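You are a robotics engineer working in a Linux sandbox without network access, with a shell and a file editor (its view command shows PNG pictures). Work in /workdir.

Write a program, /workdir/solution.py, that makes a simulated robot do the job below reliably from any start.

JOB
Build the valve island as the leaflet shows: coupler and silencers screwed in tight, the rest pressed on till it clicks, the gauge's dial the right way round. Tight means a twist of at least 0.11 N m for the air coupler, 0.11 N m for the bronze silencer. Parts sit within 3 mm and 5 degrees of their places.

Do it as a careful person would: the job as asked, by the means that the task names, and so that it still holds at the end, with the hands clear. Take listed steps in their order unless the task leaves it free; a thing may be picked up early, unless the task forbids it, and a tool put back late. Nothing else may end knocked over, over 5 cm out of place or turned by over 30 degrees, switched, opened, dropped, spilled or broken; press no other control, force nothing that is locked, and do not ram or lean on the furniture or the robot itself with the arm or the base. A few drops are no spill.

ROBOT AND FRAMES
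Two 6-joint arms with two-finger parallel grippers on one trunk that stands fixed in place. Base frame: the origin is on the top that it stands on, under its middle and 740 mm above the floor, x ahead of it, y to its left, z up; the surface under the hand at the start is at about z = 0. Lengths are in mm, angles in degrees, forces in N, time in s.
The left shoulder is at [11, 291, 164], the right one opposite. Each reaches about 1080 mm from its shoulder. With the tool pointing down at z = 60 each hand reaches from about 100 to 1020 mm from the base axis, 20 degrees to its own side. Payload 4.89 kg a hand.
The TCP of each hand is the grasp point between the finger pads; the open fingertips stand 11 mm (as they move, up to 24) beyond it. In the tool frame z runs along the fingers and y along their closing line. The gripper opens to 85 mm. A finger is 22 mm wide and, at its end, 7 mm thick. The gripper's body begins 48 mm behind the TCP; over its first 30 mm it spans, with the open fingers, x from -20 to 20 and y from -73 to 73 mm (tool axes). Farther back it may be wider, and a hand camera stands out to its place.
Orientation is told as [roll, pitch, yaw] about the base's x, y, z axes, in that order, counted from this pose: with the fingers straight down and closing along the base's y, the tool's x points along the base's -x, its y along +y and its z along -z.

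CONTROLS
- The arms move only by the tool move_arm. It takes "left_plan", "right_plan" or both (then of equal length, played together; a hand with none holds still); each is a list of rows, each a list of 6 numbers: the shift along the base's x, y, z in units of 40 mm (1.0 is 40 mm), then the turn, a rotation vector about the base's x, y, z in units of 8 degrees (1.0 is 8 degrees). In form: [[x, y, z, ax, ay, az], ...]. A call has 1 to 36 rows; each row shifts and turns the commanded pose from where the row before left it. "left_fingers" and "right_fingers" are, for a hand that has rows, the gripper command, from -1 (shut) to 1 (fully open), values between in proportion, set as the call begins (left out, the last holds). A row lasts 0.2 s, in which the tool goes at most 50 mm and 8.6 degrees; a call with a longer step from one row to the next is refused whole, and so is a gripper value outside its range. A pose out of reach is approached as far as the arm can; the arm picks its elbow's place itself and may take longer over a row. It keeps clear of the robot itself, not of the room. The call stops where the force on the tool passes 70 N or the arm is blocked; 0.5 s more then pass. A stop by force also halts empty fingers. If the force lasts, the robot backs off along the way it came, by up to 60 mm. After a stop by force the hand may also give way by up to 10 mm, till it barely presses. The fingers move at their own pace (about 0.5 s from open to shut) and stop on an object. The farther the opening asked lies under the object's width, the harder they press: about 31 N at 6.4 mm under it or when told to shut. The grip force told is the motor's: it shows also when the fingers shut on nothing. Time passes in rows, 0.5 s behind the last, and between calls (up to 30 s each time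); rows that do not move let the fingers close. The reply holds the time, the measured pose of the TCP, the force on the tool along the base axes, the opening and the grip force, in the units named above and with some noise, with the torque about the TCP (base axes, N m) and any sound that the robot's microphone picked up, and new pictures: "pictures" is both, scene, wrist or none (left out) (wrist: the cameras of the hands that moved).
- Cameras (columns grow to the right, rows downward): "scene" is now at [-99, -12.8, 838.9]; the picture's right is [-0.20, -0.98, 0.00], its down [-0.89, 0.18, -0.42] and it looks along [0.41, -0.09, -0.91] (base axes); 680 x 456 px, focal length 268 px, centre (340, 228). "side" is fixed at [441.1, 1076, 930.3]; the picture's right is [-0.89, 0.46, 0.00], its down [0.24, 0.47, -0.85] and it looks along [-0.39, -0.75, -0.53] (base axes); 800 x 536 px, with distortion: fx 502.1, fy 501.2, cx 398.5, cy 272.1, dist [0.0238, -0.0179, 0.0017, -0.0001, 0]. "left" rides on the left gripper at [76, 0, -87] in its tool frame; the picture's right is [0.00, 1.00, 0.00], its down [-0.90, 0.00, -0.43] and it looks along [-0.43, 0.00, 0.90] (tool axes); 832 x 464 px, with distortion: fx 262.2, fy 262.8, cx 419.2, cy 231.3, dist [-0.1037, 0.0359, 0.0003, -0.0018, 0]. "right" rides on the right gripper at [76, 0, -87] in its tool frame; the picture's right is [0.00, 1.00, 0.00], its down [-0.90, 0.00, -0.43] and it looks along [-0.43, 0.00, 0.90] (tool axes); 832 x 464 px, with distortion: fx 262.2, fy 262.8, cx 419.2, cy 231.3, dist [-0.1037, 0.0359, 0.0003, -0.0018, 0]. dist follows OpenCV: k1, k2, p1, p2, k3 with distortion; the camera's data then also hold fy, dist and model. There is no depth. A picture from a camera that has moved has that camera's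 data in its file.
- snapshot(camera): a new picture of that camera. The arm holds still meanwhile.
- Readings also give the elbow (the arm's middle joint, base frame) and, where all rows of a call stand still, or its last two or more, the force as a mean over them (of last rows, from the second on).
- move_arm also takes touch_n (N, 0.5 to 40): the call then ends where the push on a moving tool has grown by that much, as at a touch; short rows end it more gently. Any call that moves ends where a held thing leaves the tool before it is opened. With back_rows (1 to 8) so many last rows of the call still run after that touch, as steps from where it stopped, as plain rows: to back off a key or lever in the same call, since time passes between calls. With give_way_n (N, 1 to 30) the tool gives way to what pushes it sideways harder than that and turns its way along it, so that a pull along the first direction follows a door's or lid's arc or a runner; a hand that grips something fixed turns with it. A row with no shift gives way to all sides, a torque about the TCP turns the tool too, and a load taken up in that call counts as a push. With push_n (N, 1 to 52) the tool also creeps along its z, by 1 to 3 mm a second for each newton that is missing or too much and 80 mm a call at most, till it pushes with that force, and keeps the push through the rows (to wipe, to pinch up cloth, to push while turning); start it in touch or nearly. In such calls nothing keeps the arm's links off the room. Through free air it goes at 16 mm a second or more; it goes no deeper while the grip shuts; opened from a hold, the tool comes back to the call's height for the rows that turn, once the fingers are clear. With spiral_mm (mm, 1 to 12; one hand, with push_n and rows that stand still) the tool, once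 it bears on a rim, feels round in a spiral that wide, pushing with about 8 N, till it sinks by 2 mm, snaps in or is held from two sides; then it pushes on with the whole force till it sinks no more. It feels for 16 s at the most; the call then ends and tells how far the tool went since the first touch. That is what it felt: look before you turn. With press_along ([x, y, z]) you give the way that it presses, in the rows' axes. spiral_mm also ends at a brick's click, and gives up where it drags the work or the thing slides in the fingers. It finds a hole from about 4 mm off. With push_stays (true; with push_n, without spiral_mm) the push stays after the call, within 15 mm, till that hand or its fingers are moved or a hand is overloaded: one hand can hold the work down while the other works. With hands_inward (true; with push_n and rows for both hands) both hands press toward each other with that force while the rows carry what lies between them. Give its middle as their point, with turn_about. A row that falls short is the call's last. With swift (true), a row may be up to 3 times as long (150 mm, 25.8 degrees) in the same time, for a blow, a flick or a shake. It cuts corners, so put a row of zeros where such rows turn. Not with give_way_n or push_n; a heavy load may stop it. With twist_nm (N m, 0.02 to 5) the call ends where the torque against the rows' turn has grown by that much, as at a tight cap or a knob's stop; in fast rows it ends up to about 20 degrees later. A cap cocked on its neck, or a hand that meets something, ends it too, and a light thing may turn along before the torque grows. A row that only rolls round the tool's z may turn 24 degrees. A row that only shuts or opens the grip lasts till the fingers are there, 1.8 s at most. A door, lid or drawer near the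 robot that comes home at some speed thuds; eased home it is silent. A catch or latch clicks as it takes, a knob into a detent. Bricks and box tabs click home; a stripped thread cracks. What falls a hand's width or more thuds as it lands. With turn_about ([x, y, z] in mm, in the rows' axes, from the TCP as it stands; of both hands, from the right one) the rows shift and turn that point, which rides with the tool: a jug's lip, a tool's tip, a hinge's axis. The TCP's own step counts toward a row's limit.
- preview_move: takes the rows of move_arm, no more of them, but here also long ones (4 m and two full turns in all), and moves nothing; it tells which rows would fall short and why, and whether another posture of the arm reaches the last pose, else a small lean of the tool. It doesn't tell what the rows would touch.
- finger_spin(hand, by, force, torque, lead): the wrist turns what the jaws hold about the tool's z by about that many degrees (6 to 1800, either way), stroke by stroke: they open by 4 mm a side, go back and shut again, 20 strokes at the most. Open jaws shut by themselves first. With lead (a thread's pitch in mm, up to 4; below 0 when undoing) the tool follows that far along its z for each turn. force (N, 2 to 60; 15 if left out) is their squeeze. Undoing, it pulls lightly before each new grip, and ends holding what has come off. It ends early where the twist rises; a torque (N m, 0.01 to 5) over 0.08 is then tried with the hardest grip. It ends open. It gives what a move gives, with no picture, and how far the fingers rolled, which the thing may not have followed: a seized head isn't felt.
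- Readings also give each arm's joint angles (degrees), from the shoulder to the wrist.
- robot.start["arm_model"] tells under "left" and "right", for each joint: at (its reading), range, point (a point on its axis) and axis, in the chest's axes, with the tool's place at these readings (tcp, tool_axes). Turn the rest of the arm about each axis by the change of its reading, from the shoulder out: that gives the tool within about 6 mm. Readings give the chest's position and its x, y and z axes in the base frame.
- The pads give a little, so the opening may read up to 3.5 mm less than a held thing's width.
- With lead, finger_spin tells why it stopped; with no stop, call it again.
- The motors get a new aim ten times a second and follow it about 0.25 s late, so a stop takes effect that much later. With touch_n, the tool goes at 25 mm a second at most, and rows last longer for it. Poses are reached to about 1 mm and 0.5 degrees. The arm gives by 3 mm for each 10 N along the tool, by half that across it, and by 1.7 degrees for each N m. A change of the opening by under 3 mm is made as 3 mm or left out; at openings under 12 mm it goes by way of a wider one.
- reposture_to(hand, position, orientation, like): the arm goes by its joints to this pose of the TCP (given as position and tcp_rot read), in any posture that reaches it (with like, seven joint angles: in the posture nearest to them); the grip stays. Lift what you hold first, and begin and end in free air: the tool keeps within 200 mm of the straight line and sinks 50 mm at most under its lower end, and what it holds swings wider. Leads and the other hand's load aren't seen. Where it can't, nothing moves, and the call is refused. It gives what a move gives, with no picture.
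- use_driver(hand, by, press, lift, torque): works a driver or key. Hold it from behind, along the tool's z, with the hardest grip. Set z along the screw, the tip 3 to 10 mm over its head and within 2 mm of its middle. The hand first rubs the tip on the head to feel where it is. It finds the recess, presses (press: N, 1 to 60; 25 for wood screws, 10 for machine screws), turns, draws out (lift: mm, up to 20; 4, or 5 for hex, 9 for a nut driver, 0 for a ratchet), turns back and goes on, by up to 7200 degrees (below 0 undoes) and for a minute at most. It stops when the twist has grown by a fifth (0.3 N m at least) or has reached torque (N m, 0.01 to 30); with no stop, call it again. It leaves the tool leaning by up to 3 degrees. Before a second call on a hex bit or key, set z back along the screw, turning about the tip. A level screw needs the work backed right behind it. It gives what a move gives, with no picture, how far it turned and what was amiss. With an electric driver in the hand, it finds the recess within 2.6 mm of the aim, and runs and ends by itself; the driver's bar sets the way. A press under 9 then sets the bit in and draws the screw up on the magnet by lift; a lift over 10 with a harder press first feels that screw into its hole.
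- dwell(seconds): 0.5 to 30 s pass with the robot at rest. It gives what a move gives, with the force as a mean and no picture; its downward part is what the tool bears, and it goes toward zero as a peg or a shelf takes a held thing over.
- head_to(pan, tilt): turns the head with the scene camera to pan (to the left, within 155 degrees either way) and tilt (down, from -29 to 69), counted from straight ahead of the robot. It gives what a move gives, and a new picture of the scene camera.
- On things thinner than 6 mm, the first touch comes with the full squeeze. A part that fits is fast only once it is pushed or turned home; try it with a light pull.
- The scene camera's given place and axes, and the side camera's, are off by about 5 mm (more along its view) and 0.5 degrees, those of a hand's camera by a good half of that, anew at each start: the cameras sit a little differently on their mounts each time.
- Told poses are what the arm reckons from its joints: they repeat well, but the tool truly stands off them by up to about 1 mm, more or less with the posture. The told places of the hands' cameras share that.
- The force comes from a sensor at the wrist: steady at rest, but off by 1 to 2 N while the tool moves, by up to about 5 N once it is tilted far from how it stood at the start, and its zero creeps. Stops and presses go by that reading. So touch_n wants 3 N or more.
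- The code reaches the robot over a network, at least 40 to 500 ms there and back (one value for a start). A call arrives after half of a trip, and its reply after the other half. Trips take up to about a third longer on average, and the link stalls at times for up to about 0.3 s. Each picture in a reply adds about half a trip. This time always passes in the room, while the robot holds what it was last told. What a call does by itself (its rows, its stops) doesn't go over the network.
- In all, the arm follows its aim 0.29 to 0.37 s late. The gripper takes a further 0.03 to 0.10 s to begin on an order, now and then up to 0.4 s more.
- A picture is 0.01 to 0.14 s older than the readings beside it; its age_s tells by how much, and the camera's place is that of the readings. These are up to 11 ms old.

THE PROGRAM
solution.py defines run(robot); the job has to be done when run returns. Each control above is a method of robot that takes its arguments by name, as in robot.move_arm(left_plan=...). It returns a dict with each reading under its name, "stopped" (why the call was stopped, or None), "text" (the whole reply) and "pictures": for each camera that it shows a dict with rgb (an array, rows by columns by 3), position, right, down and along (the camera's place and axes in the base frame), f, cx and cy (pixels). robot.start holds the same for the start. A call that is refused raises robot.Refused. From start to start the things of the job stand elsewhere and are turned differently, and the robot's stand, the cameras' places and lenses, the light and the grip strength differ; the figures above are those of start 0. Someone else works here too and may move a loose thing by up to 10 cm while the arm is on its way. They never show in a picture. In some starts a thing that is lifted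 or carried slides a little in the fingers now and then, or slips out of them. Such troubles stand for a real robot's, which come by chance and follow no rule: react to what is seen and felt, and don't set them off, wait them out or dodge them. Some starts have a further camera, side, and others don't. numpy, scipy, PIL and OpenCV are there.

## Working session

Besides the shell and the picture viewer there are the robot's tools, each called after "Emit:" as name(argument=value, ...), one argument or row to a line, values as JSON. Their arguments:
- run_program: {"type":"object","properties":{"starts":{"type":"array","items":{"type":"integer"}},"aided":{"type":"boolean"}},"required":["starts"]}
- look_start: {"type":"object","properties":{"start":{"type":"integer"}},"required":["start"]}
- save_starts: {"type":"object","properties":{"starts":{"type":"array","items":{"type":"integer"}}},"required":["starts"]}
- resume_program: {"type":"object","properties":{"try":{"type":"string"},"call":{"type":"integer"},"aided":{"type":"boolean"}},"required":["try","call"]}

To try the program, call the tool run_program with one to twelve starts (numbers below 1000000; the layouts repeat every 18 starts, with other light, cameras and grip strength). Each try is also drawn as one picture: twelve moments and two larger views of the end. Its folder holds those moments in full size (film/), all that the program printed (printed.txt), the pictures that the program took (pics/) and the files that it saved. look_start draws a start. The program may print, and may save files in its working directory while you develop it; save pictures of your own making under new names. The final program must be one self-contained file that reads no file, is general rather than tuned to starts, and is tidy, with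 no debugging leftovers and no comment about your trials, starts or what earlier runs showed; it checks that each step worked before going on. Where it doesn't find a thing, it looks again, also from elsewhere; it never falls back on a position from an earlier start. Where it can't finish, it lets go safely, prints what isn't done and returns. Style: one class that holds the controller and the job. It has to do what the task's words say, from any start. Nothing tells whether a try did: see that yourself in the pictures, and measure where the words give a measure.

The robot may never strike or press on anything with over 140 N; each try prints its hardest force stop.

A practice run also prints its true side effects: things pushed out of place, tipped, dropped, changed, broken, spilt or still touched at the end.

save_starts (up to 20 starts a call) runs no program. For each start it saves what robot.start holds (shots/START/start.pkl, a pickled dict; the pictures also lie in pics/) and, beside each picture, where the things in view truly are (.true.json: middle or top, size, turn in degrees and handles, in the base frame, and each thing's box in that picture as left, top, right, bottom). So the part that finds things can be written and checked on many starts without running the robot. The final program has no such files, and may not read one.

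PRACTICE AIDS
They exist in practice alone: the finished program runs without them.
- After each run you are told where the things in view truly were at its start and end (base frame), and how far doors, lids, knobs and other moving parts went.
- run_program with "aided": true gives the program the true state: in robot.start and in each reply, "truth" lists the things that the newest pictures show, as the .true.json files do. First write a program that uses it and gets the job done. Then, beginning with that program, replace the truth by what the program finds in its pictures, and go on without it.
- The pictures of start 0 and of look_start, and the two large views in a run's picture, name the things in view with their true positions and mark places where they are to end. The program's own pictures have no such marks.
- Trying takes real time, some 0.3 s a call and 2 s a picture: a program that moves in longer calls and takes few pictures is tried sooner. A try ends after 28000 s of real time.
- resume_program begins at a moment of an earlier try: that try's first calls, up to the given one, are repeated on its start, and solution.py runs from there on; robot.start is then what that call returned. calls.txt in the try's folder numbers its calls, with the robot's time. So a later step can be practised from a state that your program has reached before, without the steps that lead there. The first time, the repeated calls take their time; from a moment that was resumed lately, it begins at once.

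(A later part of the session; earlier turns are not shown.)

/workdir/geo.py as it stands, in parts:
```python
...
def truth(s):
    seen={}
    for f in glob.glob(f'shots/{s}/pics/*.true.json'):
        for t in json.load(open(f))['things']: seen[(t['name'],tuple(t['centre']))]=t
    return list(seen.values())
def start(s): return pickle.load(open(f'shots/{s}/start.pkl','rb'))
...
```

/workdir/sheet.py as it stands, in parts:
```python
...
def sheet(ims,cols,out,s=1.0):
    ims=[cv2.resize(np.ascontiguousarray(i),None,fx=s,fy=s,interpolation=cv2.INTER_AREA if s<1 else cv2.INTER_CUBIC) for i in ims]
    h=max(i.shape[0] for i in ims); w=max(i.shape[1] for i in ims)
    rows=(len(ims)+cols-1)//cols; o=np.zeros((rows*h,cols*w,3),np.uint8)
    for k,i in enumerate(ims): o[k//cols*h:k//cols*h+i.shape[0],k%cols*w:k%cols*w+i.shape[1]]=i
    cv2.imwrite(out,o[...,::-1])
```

```bash
cd /workdir && cat geo.py ba0.py sheet.py selffit.py ex1.py; ls runs v shots/0 shots/0/pics
```

```text
import numpy as np, cv2, pickle, json, glob
def proj(c,P):
    P=np.asarray(P,float); d=P-c['position']
    z=d@c['along']; x=(d@c['right'])/z; y=(d@c['down'])/z
    if 'dist' in c:
        k1,k2,p1,p2,k3=c['dist']; r2=x*x+y*y; s=1+k1*r2+k2*r2*r2+k3*r2**3
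        x,y=x*s+2*p1*x*y+p2*(r2+2*x*x), y*s+p1*(r2+2*y*y)+2*p2*x*y
    return np.stack([c['cx']+c['f']*x,c['cy']+c.get('fy',c['f'])*y],-1),z
def ray(c,uv):
    uv=np.asarray(uv,float); xd=(uv[...,0]-c['cx'])/c['f']; yd=(uv[...,1]-c['cy'])/c.get('fy',c['f']); x,y=xd.copy(),yd.copy()
    if 'dist' in c:
        k1,k2,p1,p2,k3=c['dist']
        for _ in range(30):
            r2=x*x+y*y; s=1+k1*r2+k2*r2*r2+k3*r2**3
            x,y=(xd-2*p1*x*y-p2*(r2+2*x*x))/s,(yd-p1*(r2+2*y*y)-2*p2*x*y)/s
    return x[...,None]*c['right']+y[...,None]*c['down']+c['along']
def onz(c,uv,z):
    r=ray(c,uv); return c['position']+r*((z-c['position'][2])/r[...,2])[...,None]
def warp(c,o,u,v,w,h):
    g=np.array(o)+np.arange(w)[None,:,None]*np.array(u)+np.arange(h)[:,None,None]*np.array(v)
    uv,z=proj(c,g); uv[z<=0]=-10
    return cv2.remap(c['rgb'],uv[...,0].astype('f4'),uv[...,1].astype('f4'),cv2.INTER_CUBIC)
def truth(s):
    seen={}
    for f in glob.glob(f'shots/{s}/pics/*.true.json'):
        for t in json.load(open(f))['things']: seen[(t['name'],tuple(t['centre']))]=t
    return list(seen.values())
def start(s): return pickle.load(open(f'shots/{s}/start.pkl','rb'))
def save(n,rgb): cv2.imwrite(n,np.ascontiguousarray(rgb[...,::-1]))
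from geo import *
from lib0 import rpy2R
from scipy.optimize import least_squares
from scipy.spatial.transform import Rotation as Rot
from scipy.ndimage import map_coordinates
L=pickle.load(open('runs/003_start0/log.pkl','rb'))
def g(px,py,z): # from ortho z=44 view 0
    P=np.array([400-py/3,80-px/3,44]); c=L[0][2]['position']; return c+(P-c)*(z-c[2])/(44-c[2])
M=[(81,173,5.2),(81,375,6.4),(222,392,5.2),(371,392,5.2),(519,392,5.2),(667,392,5.2),(814,392,5.2),(955,369,6.4),(955,174,6.4)]
K=[(1164,134,6.5),(1420,134,6.5),(1183,303,5.5),(1293,303,5.5),(1184,468,5.5),(1293,468,5.5),(1403,468,5.5)]
pts=np.array([g(a,b,39) for a,b,r in M]+[g(a,b,25) for a,b,r in K]); rad=np.array([m[2] for m in M+K])
def circ(c,P,r,w=3):
    G=cv2.cvtColor(c['rgb'],cv2.COLOR_RGB2GRAY).astype('f4')
    P=P.copy()
    for it in range(3):
        a=np.linspace(0,2*np.pi,40,endpoint=False); rr=np.arange(max(1,r-w),r+w,0.1); d=np.stack([np.cos(a),np.sin(a),0*a],-1)
        uv,z=proj(c,P+d[:,None]*rr[None,:,None])
        if (z<=0).any() or uv.min()<3 or uv[...,0].max()>828 or uv[...,1].max()>460: return None
        I=map_coordinates(G,[uv[...,1],uv[...,0]],order=3); gr=np.gradient(I,axis=1); k=gr.argmax(1); e=P[:2]+d[:,:2]*rr[k][:,None]
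        o=least_squares(lambda x:np.linalg.norm(e-x[:2],axis=1)-x[2],[P[0],P[1],r],loss='cauchy',f_scale=0.2)
        P[:2]=o.x[:2]; w=1.5
    inl=(abs(o.fun)<0.35).mean()
    if inl<0.75 or abs(o.x[2]-r)>1: return None
    return proj(c,P)[0],o.x[2]
def cam(k,x):
    c=dict(L[k][2]); r=L[k][3]; R=np.column_stack([c['right'],c['down'],c['along']])@np.array([[0,1,0],[-0.9033,0,-0.4291],[-0.4291,0,0.9033]])
    dR=R@Rot.from_rotvec(x[3:6],degrees=True).as_matrix()@R.T
    c['position']=c['position']+R@x[:3]
    for n in('right','down','along'): c[n]=dR@c[n]
    return c
x=np.r_[np.zeros(6),39,25,pts[:,:2].ravel()]
def P(x): return np.c_[x[8:].reshape(-1,2),[x[6]]*len(M)+[x[7]]*len(K)]
for it in range(3):
    obs=[]
    for k in range(14):
        for j,p in enumerate(P(x)):
            o=circ(cam(k,x),p,rad[j])
            if o: obs.append((k,j,o[0],o[1]))
    def f(x):
        C=[cam(k,x) for k in range(14)]; p=P(x)
        return np.concatenate([proj(C[k],p[j])[0]-uv for k,j,uv,r in obs]+[x[:3]/20,x[3:6]/2])
    o=least_squares(f,x,loss='soft_l1',f_scale=0.5); x=o.x
    print(len(obs),np.round(x[:8],2),np.std(o.fun))
print(np.round(np.c_[P(x),[np.median([r for k,j,u,r in obs if j==i]) for i in range(len(rad))]],2))
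res=o.fun[:-6].reshape(-1,2)
for k in range(14):
    m=np.array([b[0]==k for b in obs])
    if m.any(): print(k,m.sum(),np.round(res[m].mean(0),2),np.round(res[m].std(0),2))
pickle.dump([cam(k,x) for k in range(len(L))],open('cams3.pkl','wb'))
import sys,pickle,cv2,numpy as np
def sheet(ims,cols,out,s=1.0):
    ims=[cv2.resize(np.ascontiguousarray(i),None,fx=s,fy=s,interpolation=cv2.INTER_AREA if s<1 else cv2.INTER_CUBIC) for i in ims]
    h=max(i.shape[0] for i in ims); w=max(i.shape[1] for i in ims)
    rows=(len(ims)+cols-1)//cols; o=np.zeros((rows*h,cols*w,3),np.uint8)
    for k,i in enumerate(ims): o[k//cols*h:k//cols*h+i.shape[0],k%cols*w:k%cols*w+i.shape[1]]=i
    cv2.imwrite(out,o[...,::-1])
import numpy as np,pickle,glob,re,collections
np.set_printoptions(suppress=True,precision=1,linewidth=170)
SIDE={'left':-1.0,'right':1.0}
def caps(h,q):
    m=SIDE[h]; q=np.radians(q); Z=np.array([0,0,1.]); c=lambda k:np.cos(q[:,k:k+1]); s=lambda k:np.sin(q[:,k:k+1])
    e=c(0)*[1,0,0]+s(0)*[0,m,0]; n=-s(0)*[1,0,0]+c(0)*[0,m,0]; B=np.array([60,-420*m,164.])+0*e
    d=lambda a:np.sin(a)[:,None]*e+np.cos(a)[:,None]*Z
    u=d(q[:,1]); f=d(q[:,1]+q[:,2]); b=q[:,1]+q[:,2]-q[:,3]; z1=d(b); e1=d(b+np.pi/2)
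    S=B+138*n; E=B+425*u+7*n; W1=E+392*f; W2=W1+127*n; W3=W2+100*e1
    z=c(4)*n-s(4)*z1; y0=s(4)*n+c(4)*z1; x=-c(5)*e1+s(5)*y0; y=np.cross(z,x); T=W3+242*z
    return dict(base=(B-164*Z,B-100*Z,65),sh=(B-100*Z,B+20*Z,60),ua0=(S-100*n,S+20*n,60),ua=(S,S+400*u,50),el=(E+20*n,E+140*n,55),fa=(E+10*f,E+390*f,38),
      w1=(W1-20*n,W1+120*n,40),w2a=(W2-10*e1,W2+110*e1,40),w2b=(W3-20*z,W3+60*z,40),body=(W3+60*z,T-95*z,40),
      knu=(T-65*z-55*y,T-65*z+55*y,20),fl=(T-50*z-55*y,T-48*y,14),fr=(T-50*z+55*y,T+48*y,14),cam=(T-100*z+30*x,T-100*z+80*x,24))
def dist(a,b):
    p,u=a[0],a[1]-a[0]; q,v=b[0],b[1]-b[0]; r=p-q; D=lambda i,j:(i*j).sum(-1)
    A,E,F,C,Bb=D(u,u),D(v,v),D(v,r),D(u,r),D(u,v)
    s=np.clip((Bb*F-C*E)/(A*E-Bb*Bb+1e-6),0,1); t=np.clip((Bb*s+F)/E,0,1); s=np.clip((Bb*t-C)/A,0,1)
    return np.linalg.norm(r+u*s[:,None]-v*t[:,None],axis=1)-a[2]-b[2]
free=[];bad=[];oth=[]
for f in glob.glob('runs/007*/prev.pkl'):
    for h,q0,q,qo,t in pickle.load(open(f,'rb')):
        m=re.search(r'\(row (\d+): ([^;]*)',t); k=int(m.group(1)) if m else 37
        for j in range(max(1,k-6),k): free.append(np.r_[q0+(q-q0)*j/36,qo])
        if m: (bad if 'body' in m.group(2) else oth).append(np.r_[q0+(q-q0)*k/36,qo])
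free,bad,oth=map(np.array,(free,bad,oth)); print(len(free),len(bad),len(oth))
if __name__=='__main__':
    Cf,Cb=caps('right',free[:,:6]),caps('right',bad[:,:6])
    names=list(Cf); pairs=[(a,b) for a in names[:6] for b in names[5:] if not(a=='fa' and b in('fa','w1','w2a')) and not (b=='fa' and a in('el','ua'))]
    Df={p:dist(Cf[p[0]],Cf[p[1]]) for p in pairs}; Db={p:dist(Cb[p[0]],Cb[p[1]]) for p in pairs}
    left=np.ones(len(bad),bool)
    for _ in range(22):
        best=max(pairs,key=lambda p:(left&(Db[p]<np.sort(Df[p])[2])).sum()); th=np.sort(Df[best])[2]; hit=left&(Db[best]<th)
        print(best,round(th,1),hit.sum()); left&=~hit
    print('left',left.sum())
    for rad,pts in (('mast',((0,0,0),(0,0,300))),):
        for nme in names[5:]:
            M=lambda N:(np.tile(pts[0],(N,1))*1.,np.tile(pts[1],(N,1))*1.,0)
            df=dist(Cf[nme],M(len(free))); db=dist(Cb[nme],M(len(bad))); print(nme,np.sort(df)[[0,3,10]],np.sort(db[left])[:8])
    Of,Oo=caps('left',free[:,6:]),caps('left',oth[:,6:]); Co=caps('right',oth[:,:6])
    a=np.min([dist(Cf[i],Of[j]) for i in names for j in names],0); b=np.min([dist(Co[i],Oo[j]) for i in names for j in names],0)
    print('other free',np.percentile(a,[0,.1,.5,1]),'bad',np.percentile(b,[1,50,90,99,100]))
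def run(robot):
    s=X(robot)
    s.mv('left',[400,480,400],R0,quiet=True); s.mv('left',[200,760,450],Rz(60)@R0,quiet=True)
    h='right'
    # fitting
    a=hd(79); c=np.array([452,-46,0.])
    R=tilted(a,35,False); tp=c+a*(-17+14)+Z*7.6; p=tp-R[:,2]*tip(16)
    s.mv(h,[400,-100,250],R0,quiet=True); s.mv(h,p+Z*150,R,f=32,quiet=True); s.at(h,p-R[:,2]*40,R); s.at(h,p,R); s.pic(h,'fitting')
    s.still(h,3,f=0); s.mv(h,p+Z*100,R); s.pic(h,'fitting')
    l=hd(80); 
    for k,err in enumerate((0,3,-3,6)):
        R=tilted(l,55+err,True); tp=np.array([440,-150,14]); p=tp-R[:,2]*tip(16)
        if k==0: s.mv(h,p+Z*100,R,quiet=True)
        s.at(h,p+Z*6,R); s.rel(h,[0,0,-10],10,touch_n=3); s.pic(h,'fitting')
        s.still(h,3,f=32); s.still(h,3); s.pic(h,'fitting')
        if k<3: s.still(h,3,f=0); s.rel(h,[0,0,10],2)
    s.rel(h,list(-R[:,2]*50),2); s.mv(h,[440,-150,150],R0,quiet=True)
    # valve
    w=hd(130.7); u=hd(40.7); c=np.array([297,220,0.])
    R=tilted(w,35,False); tp=c-w*15+Z*10; p=tp-R[:,2]*tip(64)
    s.mv(h,[350,100,250],R0,f=85,quiet=True); s.mv(h,p+Z*150,R,quiet=True)
    s.at(h,p-R[:,2]*50,R); s.at(h,p,R); s.pic(h,'valve')
    s.still(h,3,f=0); s.mv(h,p+Z*70,R); s.pic(h,'valve')
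    w2=hd(-90); R=tilted(w2,55,True); R=Rz(180)@R
    R=tilted(hd(130.7+180),55,True); tp=np.array([297,220,10.5]); p=tp-R[:,2]*tip(64)
    s.mv(h,p+Z*90,R); s.pic(h,'valve'); s.at(h,p+Z*5,R); s.rel(h,[0,0,-12],8,touch_n=3); s.pic(h,'valve')
    s.still(h,3,f=85); s.rel(h,list(-R[:,2]*50),2); s.mv(h,[297,220,150],R,quiet=True)
    s.mv(h,[297,220,150],Rz(40)@R0,f=45,quiet=True)
    t=[t for t in robot.snapshot(camera=h)['truth'] if 'blue sol' in t['name'] and t['tilt']<10][0]; print(t)
    R=Rz(t['yaw']+90)@R0
    s.at(h,t['centre'][:2]+[100],R); s.at(h,t['centre'][:2]+[14+24],R); s.pic(h,'valve'); s.still(h,3,f=0); s.rel(h,[0,0,90],3); s.pic(h,'valve')
    R=R0; s.at(h,[330,-40,130],R); s.at(h,[330,-40,36+38+14],R); s.pic(h,'valve')
    s.rel(h,[0,0,-20],10,touch_n=4); s.pic(h,'valve')
    for n in (8,14,20,26,32):
        s.still(h,5,push_n=n)
        if 'heard' in s.last: break
    s.pic(h,'valve'); s.rel(h,[0,0,n*0.3],2); s.rel(h,[0,0,2],2)
    s.still(h,3,f=36); s.rel(h,[0,0,70],3); s.pic(h,'valve')
    # fitting at (424,-262), stem away from robot
    a=hd(173); c=np.array([424,-262,0.]); s.mv(h,[424,-262,200],R0,f=32,quiet=True)
    R=tilted(a,20,False); tp=c+a*(-17+14)+Z*5; p=tp-R[:,2]*tip(16)
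    s.at(h,p-R[:,2]*40,R); s.at(h,p,R); s.pic(h,'fitting'); s.still(h,3,f=0); s.mv(h,p+Z*100,R); s.pic(h,'fitting')
    R=tilted(hd(-5),70,True); R=tilted(hd(75),70,True); tp=np.array([200,-120,14]); p=tp-R[:,2]*tip(16)
    s.mv(h,[330,-150,170],R0,quiet=True); s.mv(h,[330,-150,170],Rz(60)@R0,quiet=True); s.mv(h,p+Z*120,R); s.at(h,p+Z*6,R); s.rel(h,[0,0,-10],10,touch_n=3); s.pic(h,'fitting')
    s.still(h,3,f=32); s.still(h,3); s.pic(h,'fitting'); s.rel(h,list(-R[:,2]*40+Z*10),2); s.rel(h,[0,0,100],3); s.mv(h,[260,-120,150],R0,quiet=True)
    T=[t for t in robot.snapshot(camera=h)['truth'] if 'fitting' in t['name'] and t['tilt']<10]; print(T); t=T[0]; R=R0
    s.at(h,t['centre'][:2]+[150],R); s.at(h,t['centre'][:2]+[15+24],R); s.pic(h,'fitting'); s.still(h,3,f=0); s.rel(h,[0,0,100],3); s.pic(h,'fitting')
    s.at(h,[271,-40,140],R); s.at(h,[271,-40,36+39+4],R); s.pic(h,'fitting')
    s.rel(h,[0,0,-20],10,touch_n=4); s.pic(h,'fitting')
    for n in (8,12,16,20,26,32):
        s.still(h,5,push_n=n)
        if 'heard' in s.last: break
    s.pic(h,'fitting'); s.rel(h,[0,0,n*0.3],2); s.rel(h,[0,0,2],2)
    s.still(h,3,f=30); s.rel(h,[0,0,70],3); s.pic(h,'fitting')
runs:
002_start0
003_start0
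004_start0
005_start0
006_start0
006_start18
006_start36
007_start0
007_start18
007_start36
007_start54
008_start0

shots/0:
pics
start.pkl

shots/0/pics:
000_left.json
000_left.png
000_left.true.json
000_right.json
000_right.png
000_right.true.json
000_scene.json
000_scene.png
000_scene.true.json
000_side.json
000_side.png
000_side.true.json

v:
a.png
b.png
c.png
d.png
scenes0.png
scenes1.png
scenes2.png
```

View /workdir/start0/pics/000_scene.png

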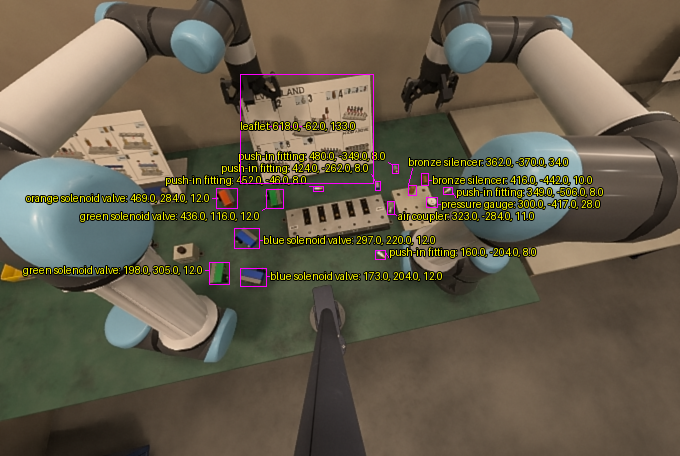

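View /workdir/v/scenes0.png

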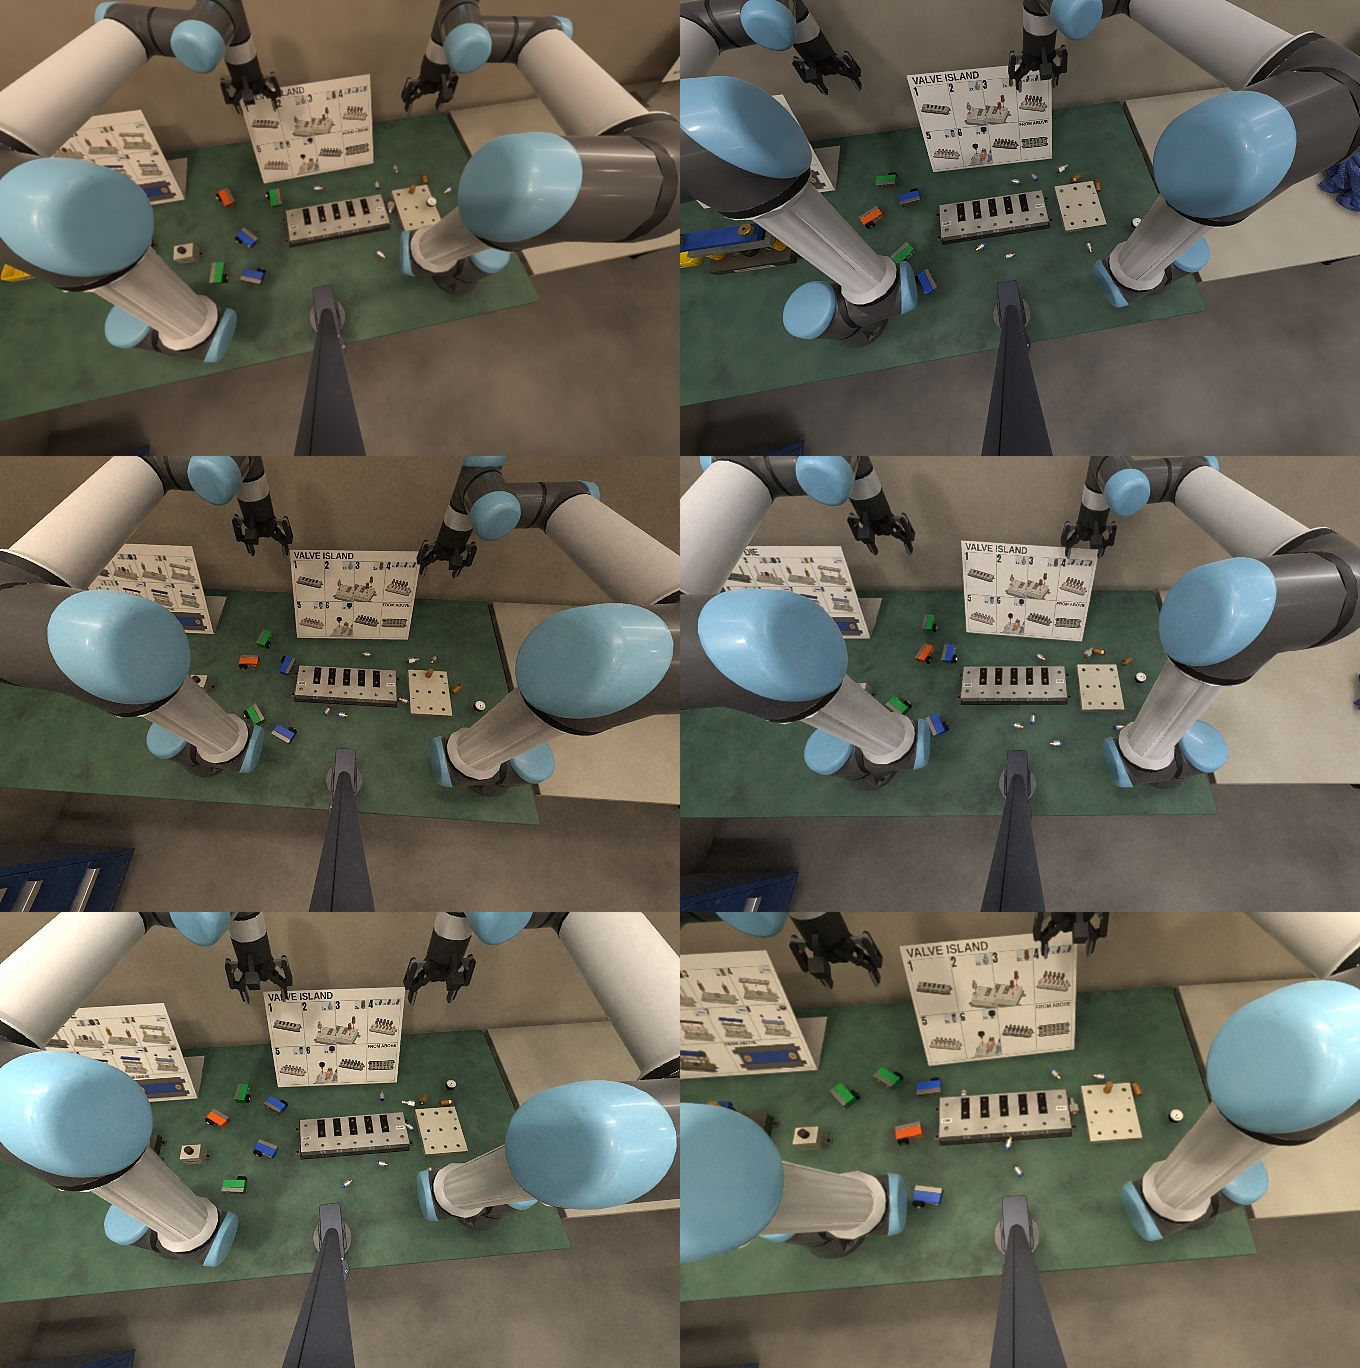

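```bash
cd /workdir && python -c "
from geo import *
for s in range(18):
    st=start(s)
    print(s,[round(v) for v in st['left_position']],[round(v) for v in st['right_position']],st['head pan, tilt'],list(st['pictures']), st['chest position'])
    T=truth(s)
    print('   ',' '.join('%s(%d,%d,%d|%d)'%(t['name'].split()[0][:4]+t['name'].split()[-1][:3],*t['centre'],t['tilt']) for t in T))
print(truth(0)[0]); print({k:v for k,v in start(0).items() if k not in ('pictures','text','arm_model')})
"; cat runs/008_start0/printed.txt | head -30; ls runs/003_start0/pics | head -50
```

```text
0 [554, 88, 296] [492, -383, 277] [-11.8, 64.9] ['scene', 'right', 'left', 'side'] [0.1, -0.2, 163.9]
    aircou(323,-284,11|90) bronsil(362,-370,34|0) bronsil(416,-442,10|91) oranval(469,284,12|90) blueval(173,204,12|90) greeval(198,305,12|90) blueval(297,220,12|90) greeval(436,116,12|90) pushfit(452,-46,8|90) pushfit(424,-262,8|90) pushfit(480,-349,8|90) pushfit(160,-204,8|90) pushfit(349,-506,8|90) presgau(300,-417,28|0) leaflea(618,-62,133|0)
1 [660, 377, 258] [538, -159, 293] [-9.1, 66.4] ['scene', 'right', 'left', 'side'] [-0.2, -0.1, 164.1]
    aircou(454,-247,11|90) bronsil(408,-283,10|91) bronsil(367,-350,10|91) oranval(369,395,12|90) blueval(129,235,12|90) greeval(225,293,12|90) blueval(427,276,12|90) greeval(509,352,12|90) pushfit(431,-79,8|90) pushfit(158,-266,8|90) pushfit(440,-145,8|90) pushfit(173,-20,8|90) pushfit(215,66,8|90) presgau(203,-425,19|0) leaflea(610,-16,133|0) leaflea(599,740,133|0)
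2 [550, 244, 337] [559, -242, 282] [3.7, 63.4] ['scene', 'right', 'left', 'side'] [-0.1, 0.2, 164.0]
    aircou(427,-223,11|90) bronsil(362,-270,34|0) bronsil(323,-368,10|91) oranval(379,362,12|90) blueval(134,194,12|90) greeval(180,303,12|90) blueval(376,230,12|90) greeval(483,320,12|90) pushfit(268,-184,10|101) pushfit(204,15,8|90) pushfit(444,-57,8|90) pushfit(217,67,8|90) pushfit(436,-300,8|90) presgau(254,-423,19|0) leaflea(610,2,133|0)
3 [560, 334, 326] [614, -198, 271] [-0.4, 63.6] ['scene', 'right', 'left', 'side'] [0.2, -0.1, 164.1]
    aircou(436,-250,11|90) bronsil(440,-289,10|91) bronsil(399,-376,10|91) oranval(430,314,12|90) blueval(177,243,12|90) greeval(239,373,12|90) blueval(431,231,12|90) greeval(563,318,12|90) pushfit(166,-315,8|90) pushfit(171,-3,8|90) pushfit(116,-114,8|90) pushfit(418,-82,8|90) pushfit(195,-48,8|90) presgau(326,-403,19|0) leaflea(604,-33,133|0)
4 [549, 120, 343] [485, -283, 362] [-4.9, 64.3] ['scene', 'right', 'left', 'side'] [-0.1, 0.1, 164.0]
    aircou(414,-291,11|90) bronsil(423,-342,10|91) bronsil(407,-418,10|91) oranval(403,350,12|90) blueval(278,189,12|90) greeval(178,276,12|90) blueval(448,156,12|90) greeval(502,267,12|90) pushfit(325,-274,10|101) pushfit(453,-204,8|90) pushfit(153,-56,8|90) pushfit(206,-169,8|90) presgau(462,-441,19|0) leaflea(613,-60,133|0)
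5 [480, 291, 321] [541, -149, 312] [-4.5, 67.4] ['scene', 'right', 'left', 'side'] [0.0, -0.0, 164.0]
    aircou(326,-175,11|90) bronsil(362,-270,34|0) bronsil(369,-356,10|91) oranval(278,258,12|90) blueval(106,208,12|90) greeval(411,436,12|90) blueval(417,211,12|90) greeval(458,322,12|90) pushfit(416,-261,8|90) pushfit(431,-141,8|90) pushfit(161,-14,8|90) pushfit(390,117,9|73) pushfit(235,4,11|105) presgau(268,-431,19|0) leaflea(600,11,133|0) burnpun(280,505,35|0)
6 [517, 219, 337] [614, -313, 359] [-7.9, 64.1] ['scene', 'right', 'left', 'side'] [-0.0, -0.0, 164.1]
    aircou(369,-270,11|90) bronsil(389,-339,10|91) bronsil(300,-460,10|91) oranval(312,329,12|90) blueval(193,210,12|90) greeval(165,312,12|90) blueval(302,176,26|0) greeval(392,123,12|90) pushfit(491,-370,8|90) pushfit(115,-36,8|90) pushfit(61,-106,8|90) pushfit(392,-126,8|90) presgau(250,-367,28|0) leaflea(573,-26,133|0)
7 [386, -36, 354] [208, -920, 278] [-34.9, 60.2] ['scene', 'right', 'left', 'side'] [0.0, -0.1, 164.0]
    aircou(353,-424,11|90) bronsil(388,-520,10|91) bronsil(371,-590,10|91) oranval(423,153,12|90) blueval(181,-19,12|90) greeval(241,137,12|90) blueval(380,-66,12|90) greeval(481,12,12|90) pushfit(402,-316,8|90) pushfit(343,-510,8|90) pushfit(98,-615,8|90) pushfit(17,-282,8|90) pushfit(403,-216,8|90) presgau(304,-661,19|0) leaflea(556,-288,133|0)
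8 [537, 161, 308] [562, -310, 349] [-10.0, 65.8] ['scene', 'right', 'left', 'side'] [-0.0, 0.1, 163.9]
    aircou(437,-233,11|90) bronsil(414,-334,10|91) bronsil(428,-423,10|91) oranval(427,300,12|90) blueval(99,72,12|90) greeval(190,269,12|90) blueval(358,175,12|90) greeval(541,197,12|90) pushfit(425,-79,8|90) pushfit(64,-166,8|90) pushfit(402,-379,8|90) pushfit(502,-389,8|90) pushfit(441,-303,8|90) presgau(300,-417,28|0) leaflea(582,-102,133|0) burnpun(280,405,35|0)
9 [655, 326, 272] [522, -206, 330] [1.9, 65.6] ['scene', 'right', 'left', 'side'] [-0.1, 0.1, 164.0]
    aircou(400,-115,11|90) bronsil(381,-184,10|91) bronsil(399,-284,10|91) oranval(397,385,12|90) blueval(170,189,12|90) greeval(54,278,12|90) blueval(254,291,26|0) greeval(513,249,12|90) pushfit(104,-167,8|90) pushfit(187,-105,8|90) pushfit(191,1,8|90) pushfit(318,-403,8|90) presgau(300,-317,28|0) leaflea(550,-62,133|0)
10 [540, 150, 272] [447, -339, 355] [-10.1, 62.1] ['scene', 'right', 'left', 'side'] [-0.0, -0.0, 163.9]
    aircou(464,-232,11|90) bronsil(425,-365,10|91) bronsil(420,-493,10|91) oranval(381,291,12|90) blueval(176,-73,12|90) greeval(137,114,12|90) blueval(458,108,26|0) greeval(333,175,12|90) pushfit(427,-206,8|90) pushfit(139,-180,8|90) pushfit(444,-81,8|90) pushfit(236,-212,11|107) presgau(334,-445,19|0) leaflea(620,-62,133|0) burnpun(280,405,35|0)
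11 [474, -36, 283] [411, -478, 325] [-36.4, 63.2] ['scene', 'right', 'left', 'side'] [-0.0, 0.0, 164.0]
    aircou(371,-702,11|90) bronsil(365,-749,10|91) bronsil(338,-841,10|91) oranval(201,-184,12|90) blueval(26,-218,12|90) greeval(74,-108,12|90) blueval(298,-148,26|0) greeval(385,-250,12|90) pushfit(450,-714,8|90) pushfit(314,-900,8|90) pushfit(371,-354,8|90) pushfit(423,-846,8|90) presgau(250,-767,28|0) leaflea(552,-427,133|0) thumnut(260,202,151|0) burnpun(230,55,35|0)
12 [553, -92, 256] [350, -902, 264] [-49.0, 63.6] ['scene', 'right', 'left', 'side'] [0.1, -0.0, 164.0]
    aircou(392,-645,11|90) bronsil(400,-756,10|91) bronsil(359,-778,10|91) oranval(409,-74,12|90) blueval(130,-256,12|90) greeval(127,-74,12|90) blueval(277,-187,12|90) greeval(419,-377,12|90) pushfit(154,-761,8|90) pushfit(331,-838,8|90) pushfit(80,-823,8|90) pushfit(211,-855,8|90) pushfit(138,-643,8|90) presgau(260,-795,19|0) leaflea(574,-445,133|0) burnpun(230,55,35|0)
13 [573, 272, 329] [516, -222, 297] [4.6, 64.7] ['scene', 'right', 'left', 'side'] [0.1, -0.1, 163.9]
    aircou(353,-180,14|83) bronsil(397,-192,10|91) bronsil(362,-317,34|0) oranval(387,443,12|90) blueval(174,144,12|90) greeval(133,234,12|90) blueval(260,303,26|0) greeval(432,249,12|90) pushfit(172,-113,8|90) pushfit(271,-387,8|90) pushfit(217,-80,8|90) pushfit(130,-196,8|90) pushfit(189,-174,8|90) presgau(300,-317,28|0) leaflea(587,12,133|0)
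14 [554, 89, 333] [581, -463, 318] [-10.0, 63.8] ['scene', 'right', 'left', 'side'] [-0.1, 0.1, 164.1]
    aircou(409,-316,11|90) bronsil(362,-370,34|0) bronsil(399,-448,10|91) oranval(460,257,12|90) blueval(234,181,12|90) greeval(299,329,12|90) blueval(447,42,12|90) greeval(451,161,12|90) pushfit(429,-201,8|90) pushfit(66,-171,8|90) pushfit(156,-281,8|90) pushfit(404,-95,8|90) pushfit(434,-258,8|90) presgau(453,-483,19|0) leaflea(613,-147,133|0)
15 [663, 237, 280] [502, -250, 327] [-19.0, 66.4] ['scene', 'right', 'left', 'side'] [-0.2, -0.0, 164.2]
    aircou(456,-238,11|90) bronsil(393,-334,10|91) bronsil(396,-395,10|91) oranval(365,235,26|0) blueval(219,155,12|90) greeval(136,123,12|90) blueval(413,103,12|90) greeval(478,242,12|90) pushfit(100,-294,8|90) pushfit(216,-37,8|90) pushfit(430,-196,8|90) pushfit(417,-148,8|90) pushfit(477,-132,8|90) presgau(290,-533,19|0) leaflea(609,-90,133|0)
16 [534, 170, 345] [562, -353, 307] [-4.4, 66.3] ['scene', 'right', 'left', 'side'] [-0.0, 0.0, 164.0]
    aircou(400,-246,11|90) bronsil(362,-270,34|0) bronsil(425,-307,10|91) oranval(400,383,12|90) blueval(114,172,12|90) greeval(201,379,12|90) blueval(331,260,12|90) greeval(464,290,12|90) pushfit(464,-126,8|90) pushfit(144,-258,8|90) pushfit(295,-418,8|90) pushfit(435,-79,8|90) pushfit(207,-284,8|90) presgau(432,-437,19|0) leaflea(615,-2,133|0)
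17 [556, 72, 345] [494, -456, 318] [-3.6, 63.1] ['scene', 'right', 'left', 'side'] [-0.0, 0.1, 164.1]
    aircou(368,-294,19|48) bronsil(403,-376,10|91) bronsil(339,-493,10|91) oranval(108,81,12|90) blueval(200,115,12|90) greeval(115,244,12|90) blueval(316,133,12|90) greeval(424,148,12|90) pushfit(218,-169,8|90) pushfit(181,-232,8|90) pushfit(443,-239,8|90) pushfit(201,3,8|90) pushfit(443,-65,8|90) presgau(207,-399,19|0) leaflea(596,-78,133|0)
{'name': 'air coupler', 'centre': [323.0, -284.0, 11.0], 'size': [24.0, 21.0, 47.0], 'yaw': -114.0, 'tilt': 90, 'foot_top_z': [-5.0, 26.0], 'box': [12, -77, 67, -36]}
{'stopped': None, 'time_s': 0.0, 'left_position': [554.1, 88.3, 296.0], 'left_tcp_rot': [0.0, 0.0, 0.0], 'left_wrist_force': [0.0, 0.0, 0.0], 'left_wrist_torque': [0.0, 0.0, 0.0], 'left_finger_gap': 85.3, 'left_grip_force': 0.0, 'left_joint angles': [20.9, 12.3, 0.0, 83.8, 96.0, 90.0, 20.9], 'left_elbow': [141.9, 381.0, 579.1], 'right_position': [491.7, -383.0, 277.0], 'right_tcp_rot': [-0.2, 0.0, 0.1], 'right_wrist_force': [0.0, 0.0, 0.0], 'right_wrist_torque': [0.0, 0.0, 0.0], 'right_finger_gap': 85.3, 'right_grip_force': 0.0, 'right_joint angles': [-13.0, -10.1, 0.0, 109.4, 99.3, 90.2, -13.1], 'right_elbow': [-11.0, -396.1, 582.0], 'chest position': [0.1, -0.2, 163.9], 'chest axes': [[1.0, 0.0004, 0.0], [-0.0004, 1.0, 0.0], [0.0, 0.0, 1.0]], 'head pan, tilt': [-11.8, 64.9]}
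   truth [([452.0, -46.0, 8.0], -101.0, 90)]
still 0 {} | [453.5, -35.0, 27.8] [0.5, -35.0, -101.1] F [-0.3, 1.1, 1.7] Tz 0.07 gap 16.1   t 21.1
mv | [454.4, -35.6, 127.3] [0.0, -34.9, -101.2] F [0.5, 1.0, 0.3] Tz -0.02 gap 16.1   t 22.9
   truth [([453.0, -47.0, 108.0], 175.0, 90)]
rel [  0   0 -10] {'touch_n': 3} | [454.5, -55.4, 116.6] [23.8, -27.6, -135.4] F [0.3, 1.2, 1.6] Tz 0.01 gap 16.1   t 31.8
   truth [([456.0, -68.0, 97.0], 160.0, 85)]
still 32 {} | [454.5, -55.3, 116.6] [23.8, -27.6, -135.4] F [0.2, 1.2, 1.8] Tz 0.01 gap 31.7   t 34.9
still None {} | [454.5, -55.3, 116.6] [23.8, -27.6, -135.4] F [0.1, 1.2, 2.0] Tz 0.01 gap 31.7   t 36.7
   truth []
still 0 {} | [454.5, -55.3, 116.6] [23.8, -27.6, -135.4] F [0.4, 1.1, 1.9] Tz 0.01 gap 0.0   t 39.5
rel [ 0  0 10] {} | [454.6, -55.2, 126.8] [23.8, -27.6, -135.4] F [0.1, 0.9, 2.0] Tz -0.01 gap 0.0   t 41.1
rel [  0   0 -10] {'touch_n': 3} | [455.4, -57.0, 116.0] [23.6, -27.4, -135.7] F [0.3, 1.4, 1.6] Tz -0.02 gap 0.0   t 47.1
   truth [([476.0, -59.0, 8.0], -43.0, 90)]
still 32 {} | [455.3, -56.9, 115.9] [24.1, -27.1, -135.9] F [0.1, 1.2, 1.8] Tz 0.0 gap 32.0   t 49.9
still None {} | [455.3, -56.9, 115.9] [24.1, -27.1, -135.9] F [0.2, 1.1, 1.7] Tz -0.01 gap 32.0   t 51.6
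   truth [([476.0, -59.0, 8.0], -43.0, 90)]
still 0 {} | [455.3, -56.9, 115.9] [24.1, -27.1, -135.9] F [0.1, 1.0, 1.9] Tz 0.0 gap 0.0   t 54.4
rel [ 0  0 10] {} | [455.4, -56.9, 126.0] [24.1, -27.1, -135.9] F [0.0, 1.1, 0.6] Tz 0.0 gap 0.0   t 56.0
rel [  0   0 -10] {'touch_n': 3} | [456.7, -58.8, 115.7] [23.8, -26.7, -135.7] F [0.2, 1.1, 1.6] Tz 0.0 gap 0.0   t 61.9
   truth [([476.0, -59.0, 8.0], -43.0, 90)]
still 32 {} | [456.6, -58.9, 115.8] [23.8, -26.7, -135.7] F [-0.2, 1.3, 1.9] Tz 0.03 gap 32.0   t 64.6
still None {} | [456.6, -58.9, 115.8] [23.8, -26.7, -135.7] F [0.2, 1.2, 1.6] Tz 0.0 gap 32.0   t 66.4
   truth [([476.0, -59.0, 8.0], -43.0, 90)]
still 0 {} | [456.7, -58.9, 115.8] [23.8, -26.7, -135.7] F [0.1, 1.2, 1.9] Tz 0.0 gap 0.0   t 69.1
rel [ 0  0 10] {} | [456.8, -59.0, 125.4] [23.8, -26.7, -135.7] F [0.6, 1.1, 1.4] Tz -0.05 gap 0.0   t 70.7
rel [  0   0 -10] {'touch_n': 3} | [457.9, -60.0, 115.2] [23.9, -26.0, -136.3] F [0.6, 1.2, 1.8] Tz -0.03 gap 0.0   t 76.7
   truth [([476.0, -59.0, 8.0], -43.0, 90)]
still 32 {} | [457.9, -60.0, 115.3] [23.9, -26.0, -136.3] F [0.7, 1.3, 1.6] Tz -0.03 gap 32.0   t 79.4
still None {} | [457.9, -60.0, 115.3] [23.9, -26.0, -136.3] F [0.6, 1.1, 1.8] Tz -0.03 gap 32.0   t 81.2
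   truth [([476.0, -59.0, 8.0], -43.0, 90)]
000_left.json
000_left.png
000_right.json
000_right.png
000_scene.json
000_scene.png
000_side.json
000_side.png
005_right.json
005_right.png
008_right.json
008_right.png
010_right.json
010_right.png
013_right.json
013_right.png
015_right.json
015_right.png
018_right.json
018_right.png
020_right.json
020_right.png
023_right.json
023_right.png
025_right.json
025_right.png
028_right.json
028_right.png
030_right.json
030_right.png
033_right.json
033_right.png
035_right.json
035_right.png
038_right.json
038_right.png
040_right.json
040_right.png
043_right.json
043_right.png
045_right.json
045_right.png
049_right.json
049_right.png
052_right.json
052_right.png
056_right.json
056_right.png
```

```bash
cd /workdir && python -c "
import pickle
from sheet import sheet
L=pickle.load(open('runs/003_start0/log.pkl','rb'))
for k,l in enumerate(L): print(k,l[1],l[2]['position'].round(),l[2]['along'].round(2))
sheet([L[k][2]['rgb'] for k in (0,3,8,14,16,18)],2,'v/a.png')
"
```

```text
0 right [ 300. -121.  259.] [ 0.06  0.01 -1.  ]
1 right [ 301. -121.  260.] [ 0.07  0.   -1.  ]
2 right [ 300. -120.  260.] [ 0.06  0.   -1.  ]
3 right [ 300. -120.  259.] [ 0.07 -0.   -1.  ]
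4 right [ 300. -120.  259.] [ 0.06 -0.   -1.  ]
5 right [ 300. -122.  260.] [ 0.06  0.01 -1.  ]
6 right [ 201. -120.  200.] [ 0.54 -0.   -0.84]
7 right [190. -20. 129.] [ 0.84 -0.01 -0.54]
8 right [ 190. -199.  129.] [ 0.84  0.   -0.54]
9 right [ 190. -199.  129.] [ 0.84  0.   -0.54]
10 right [ 301. -370.  200.] [ 0.08  0.   -1.  ]
11 right [ 300. -280.  180.] [ 0.1   0.   -0.99]
12 right [ 301. -121.  180.] [ 0.1  0.  -1. ]
13 right [300.  39. 179.] [ 0.11  0.   -0.99]
14 right [280. 219. 150.] [ 0.11  0.   -0.99]
15 right [400. 115. 129.] [ 0.27  0.01 -0.96]
16 right [390. 116. 130.] [ 0.52 -0.   -0.85]
17 right [411. -47. 130.] [ 0.3   0.   -0.95]
18 right [ 390. -263.  129.] [ 0.26  0.   -0.97]
19 right [ 416. -443.  160.] [ 0.21 -0.   -0.98]
```

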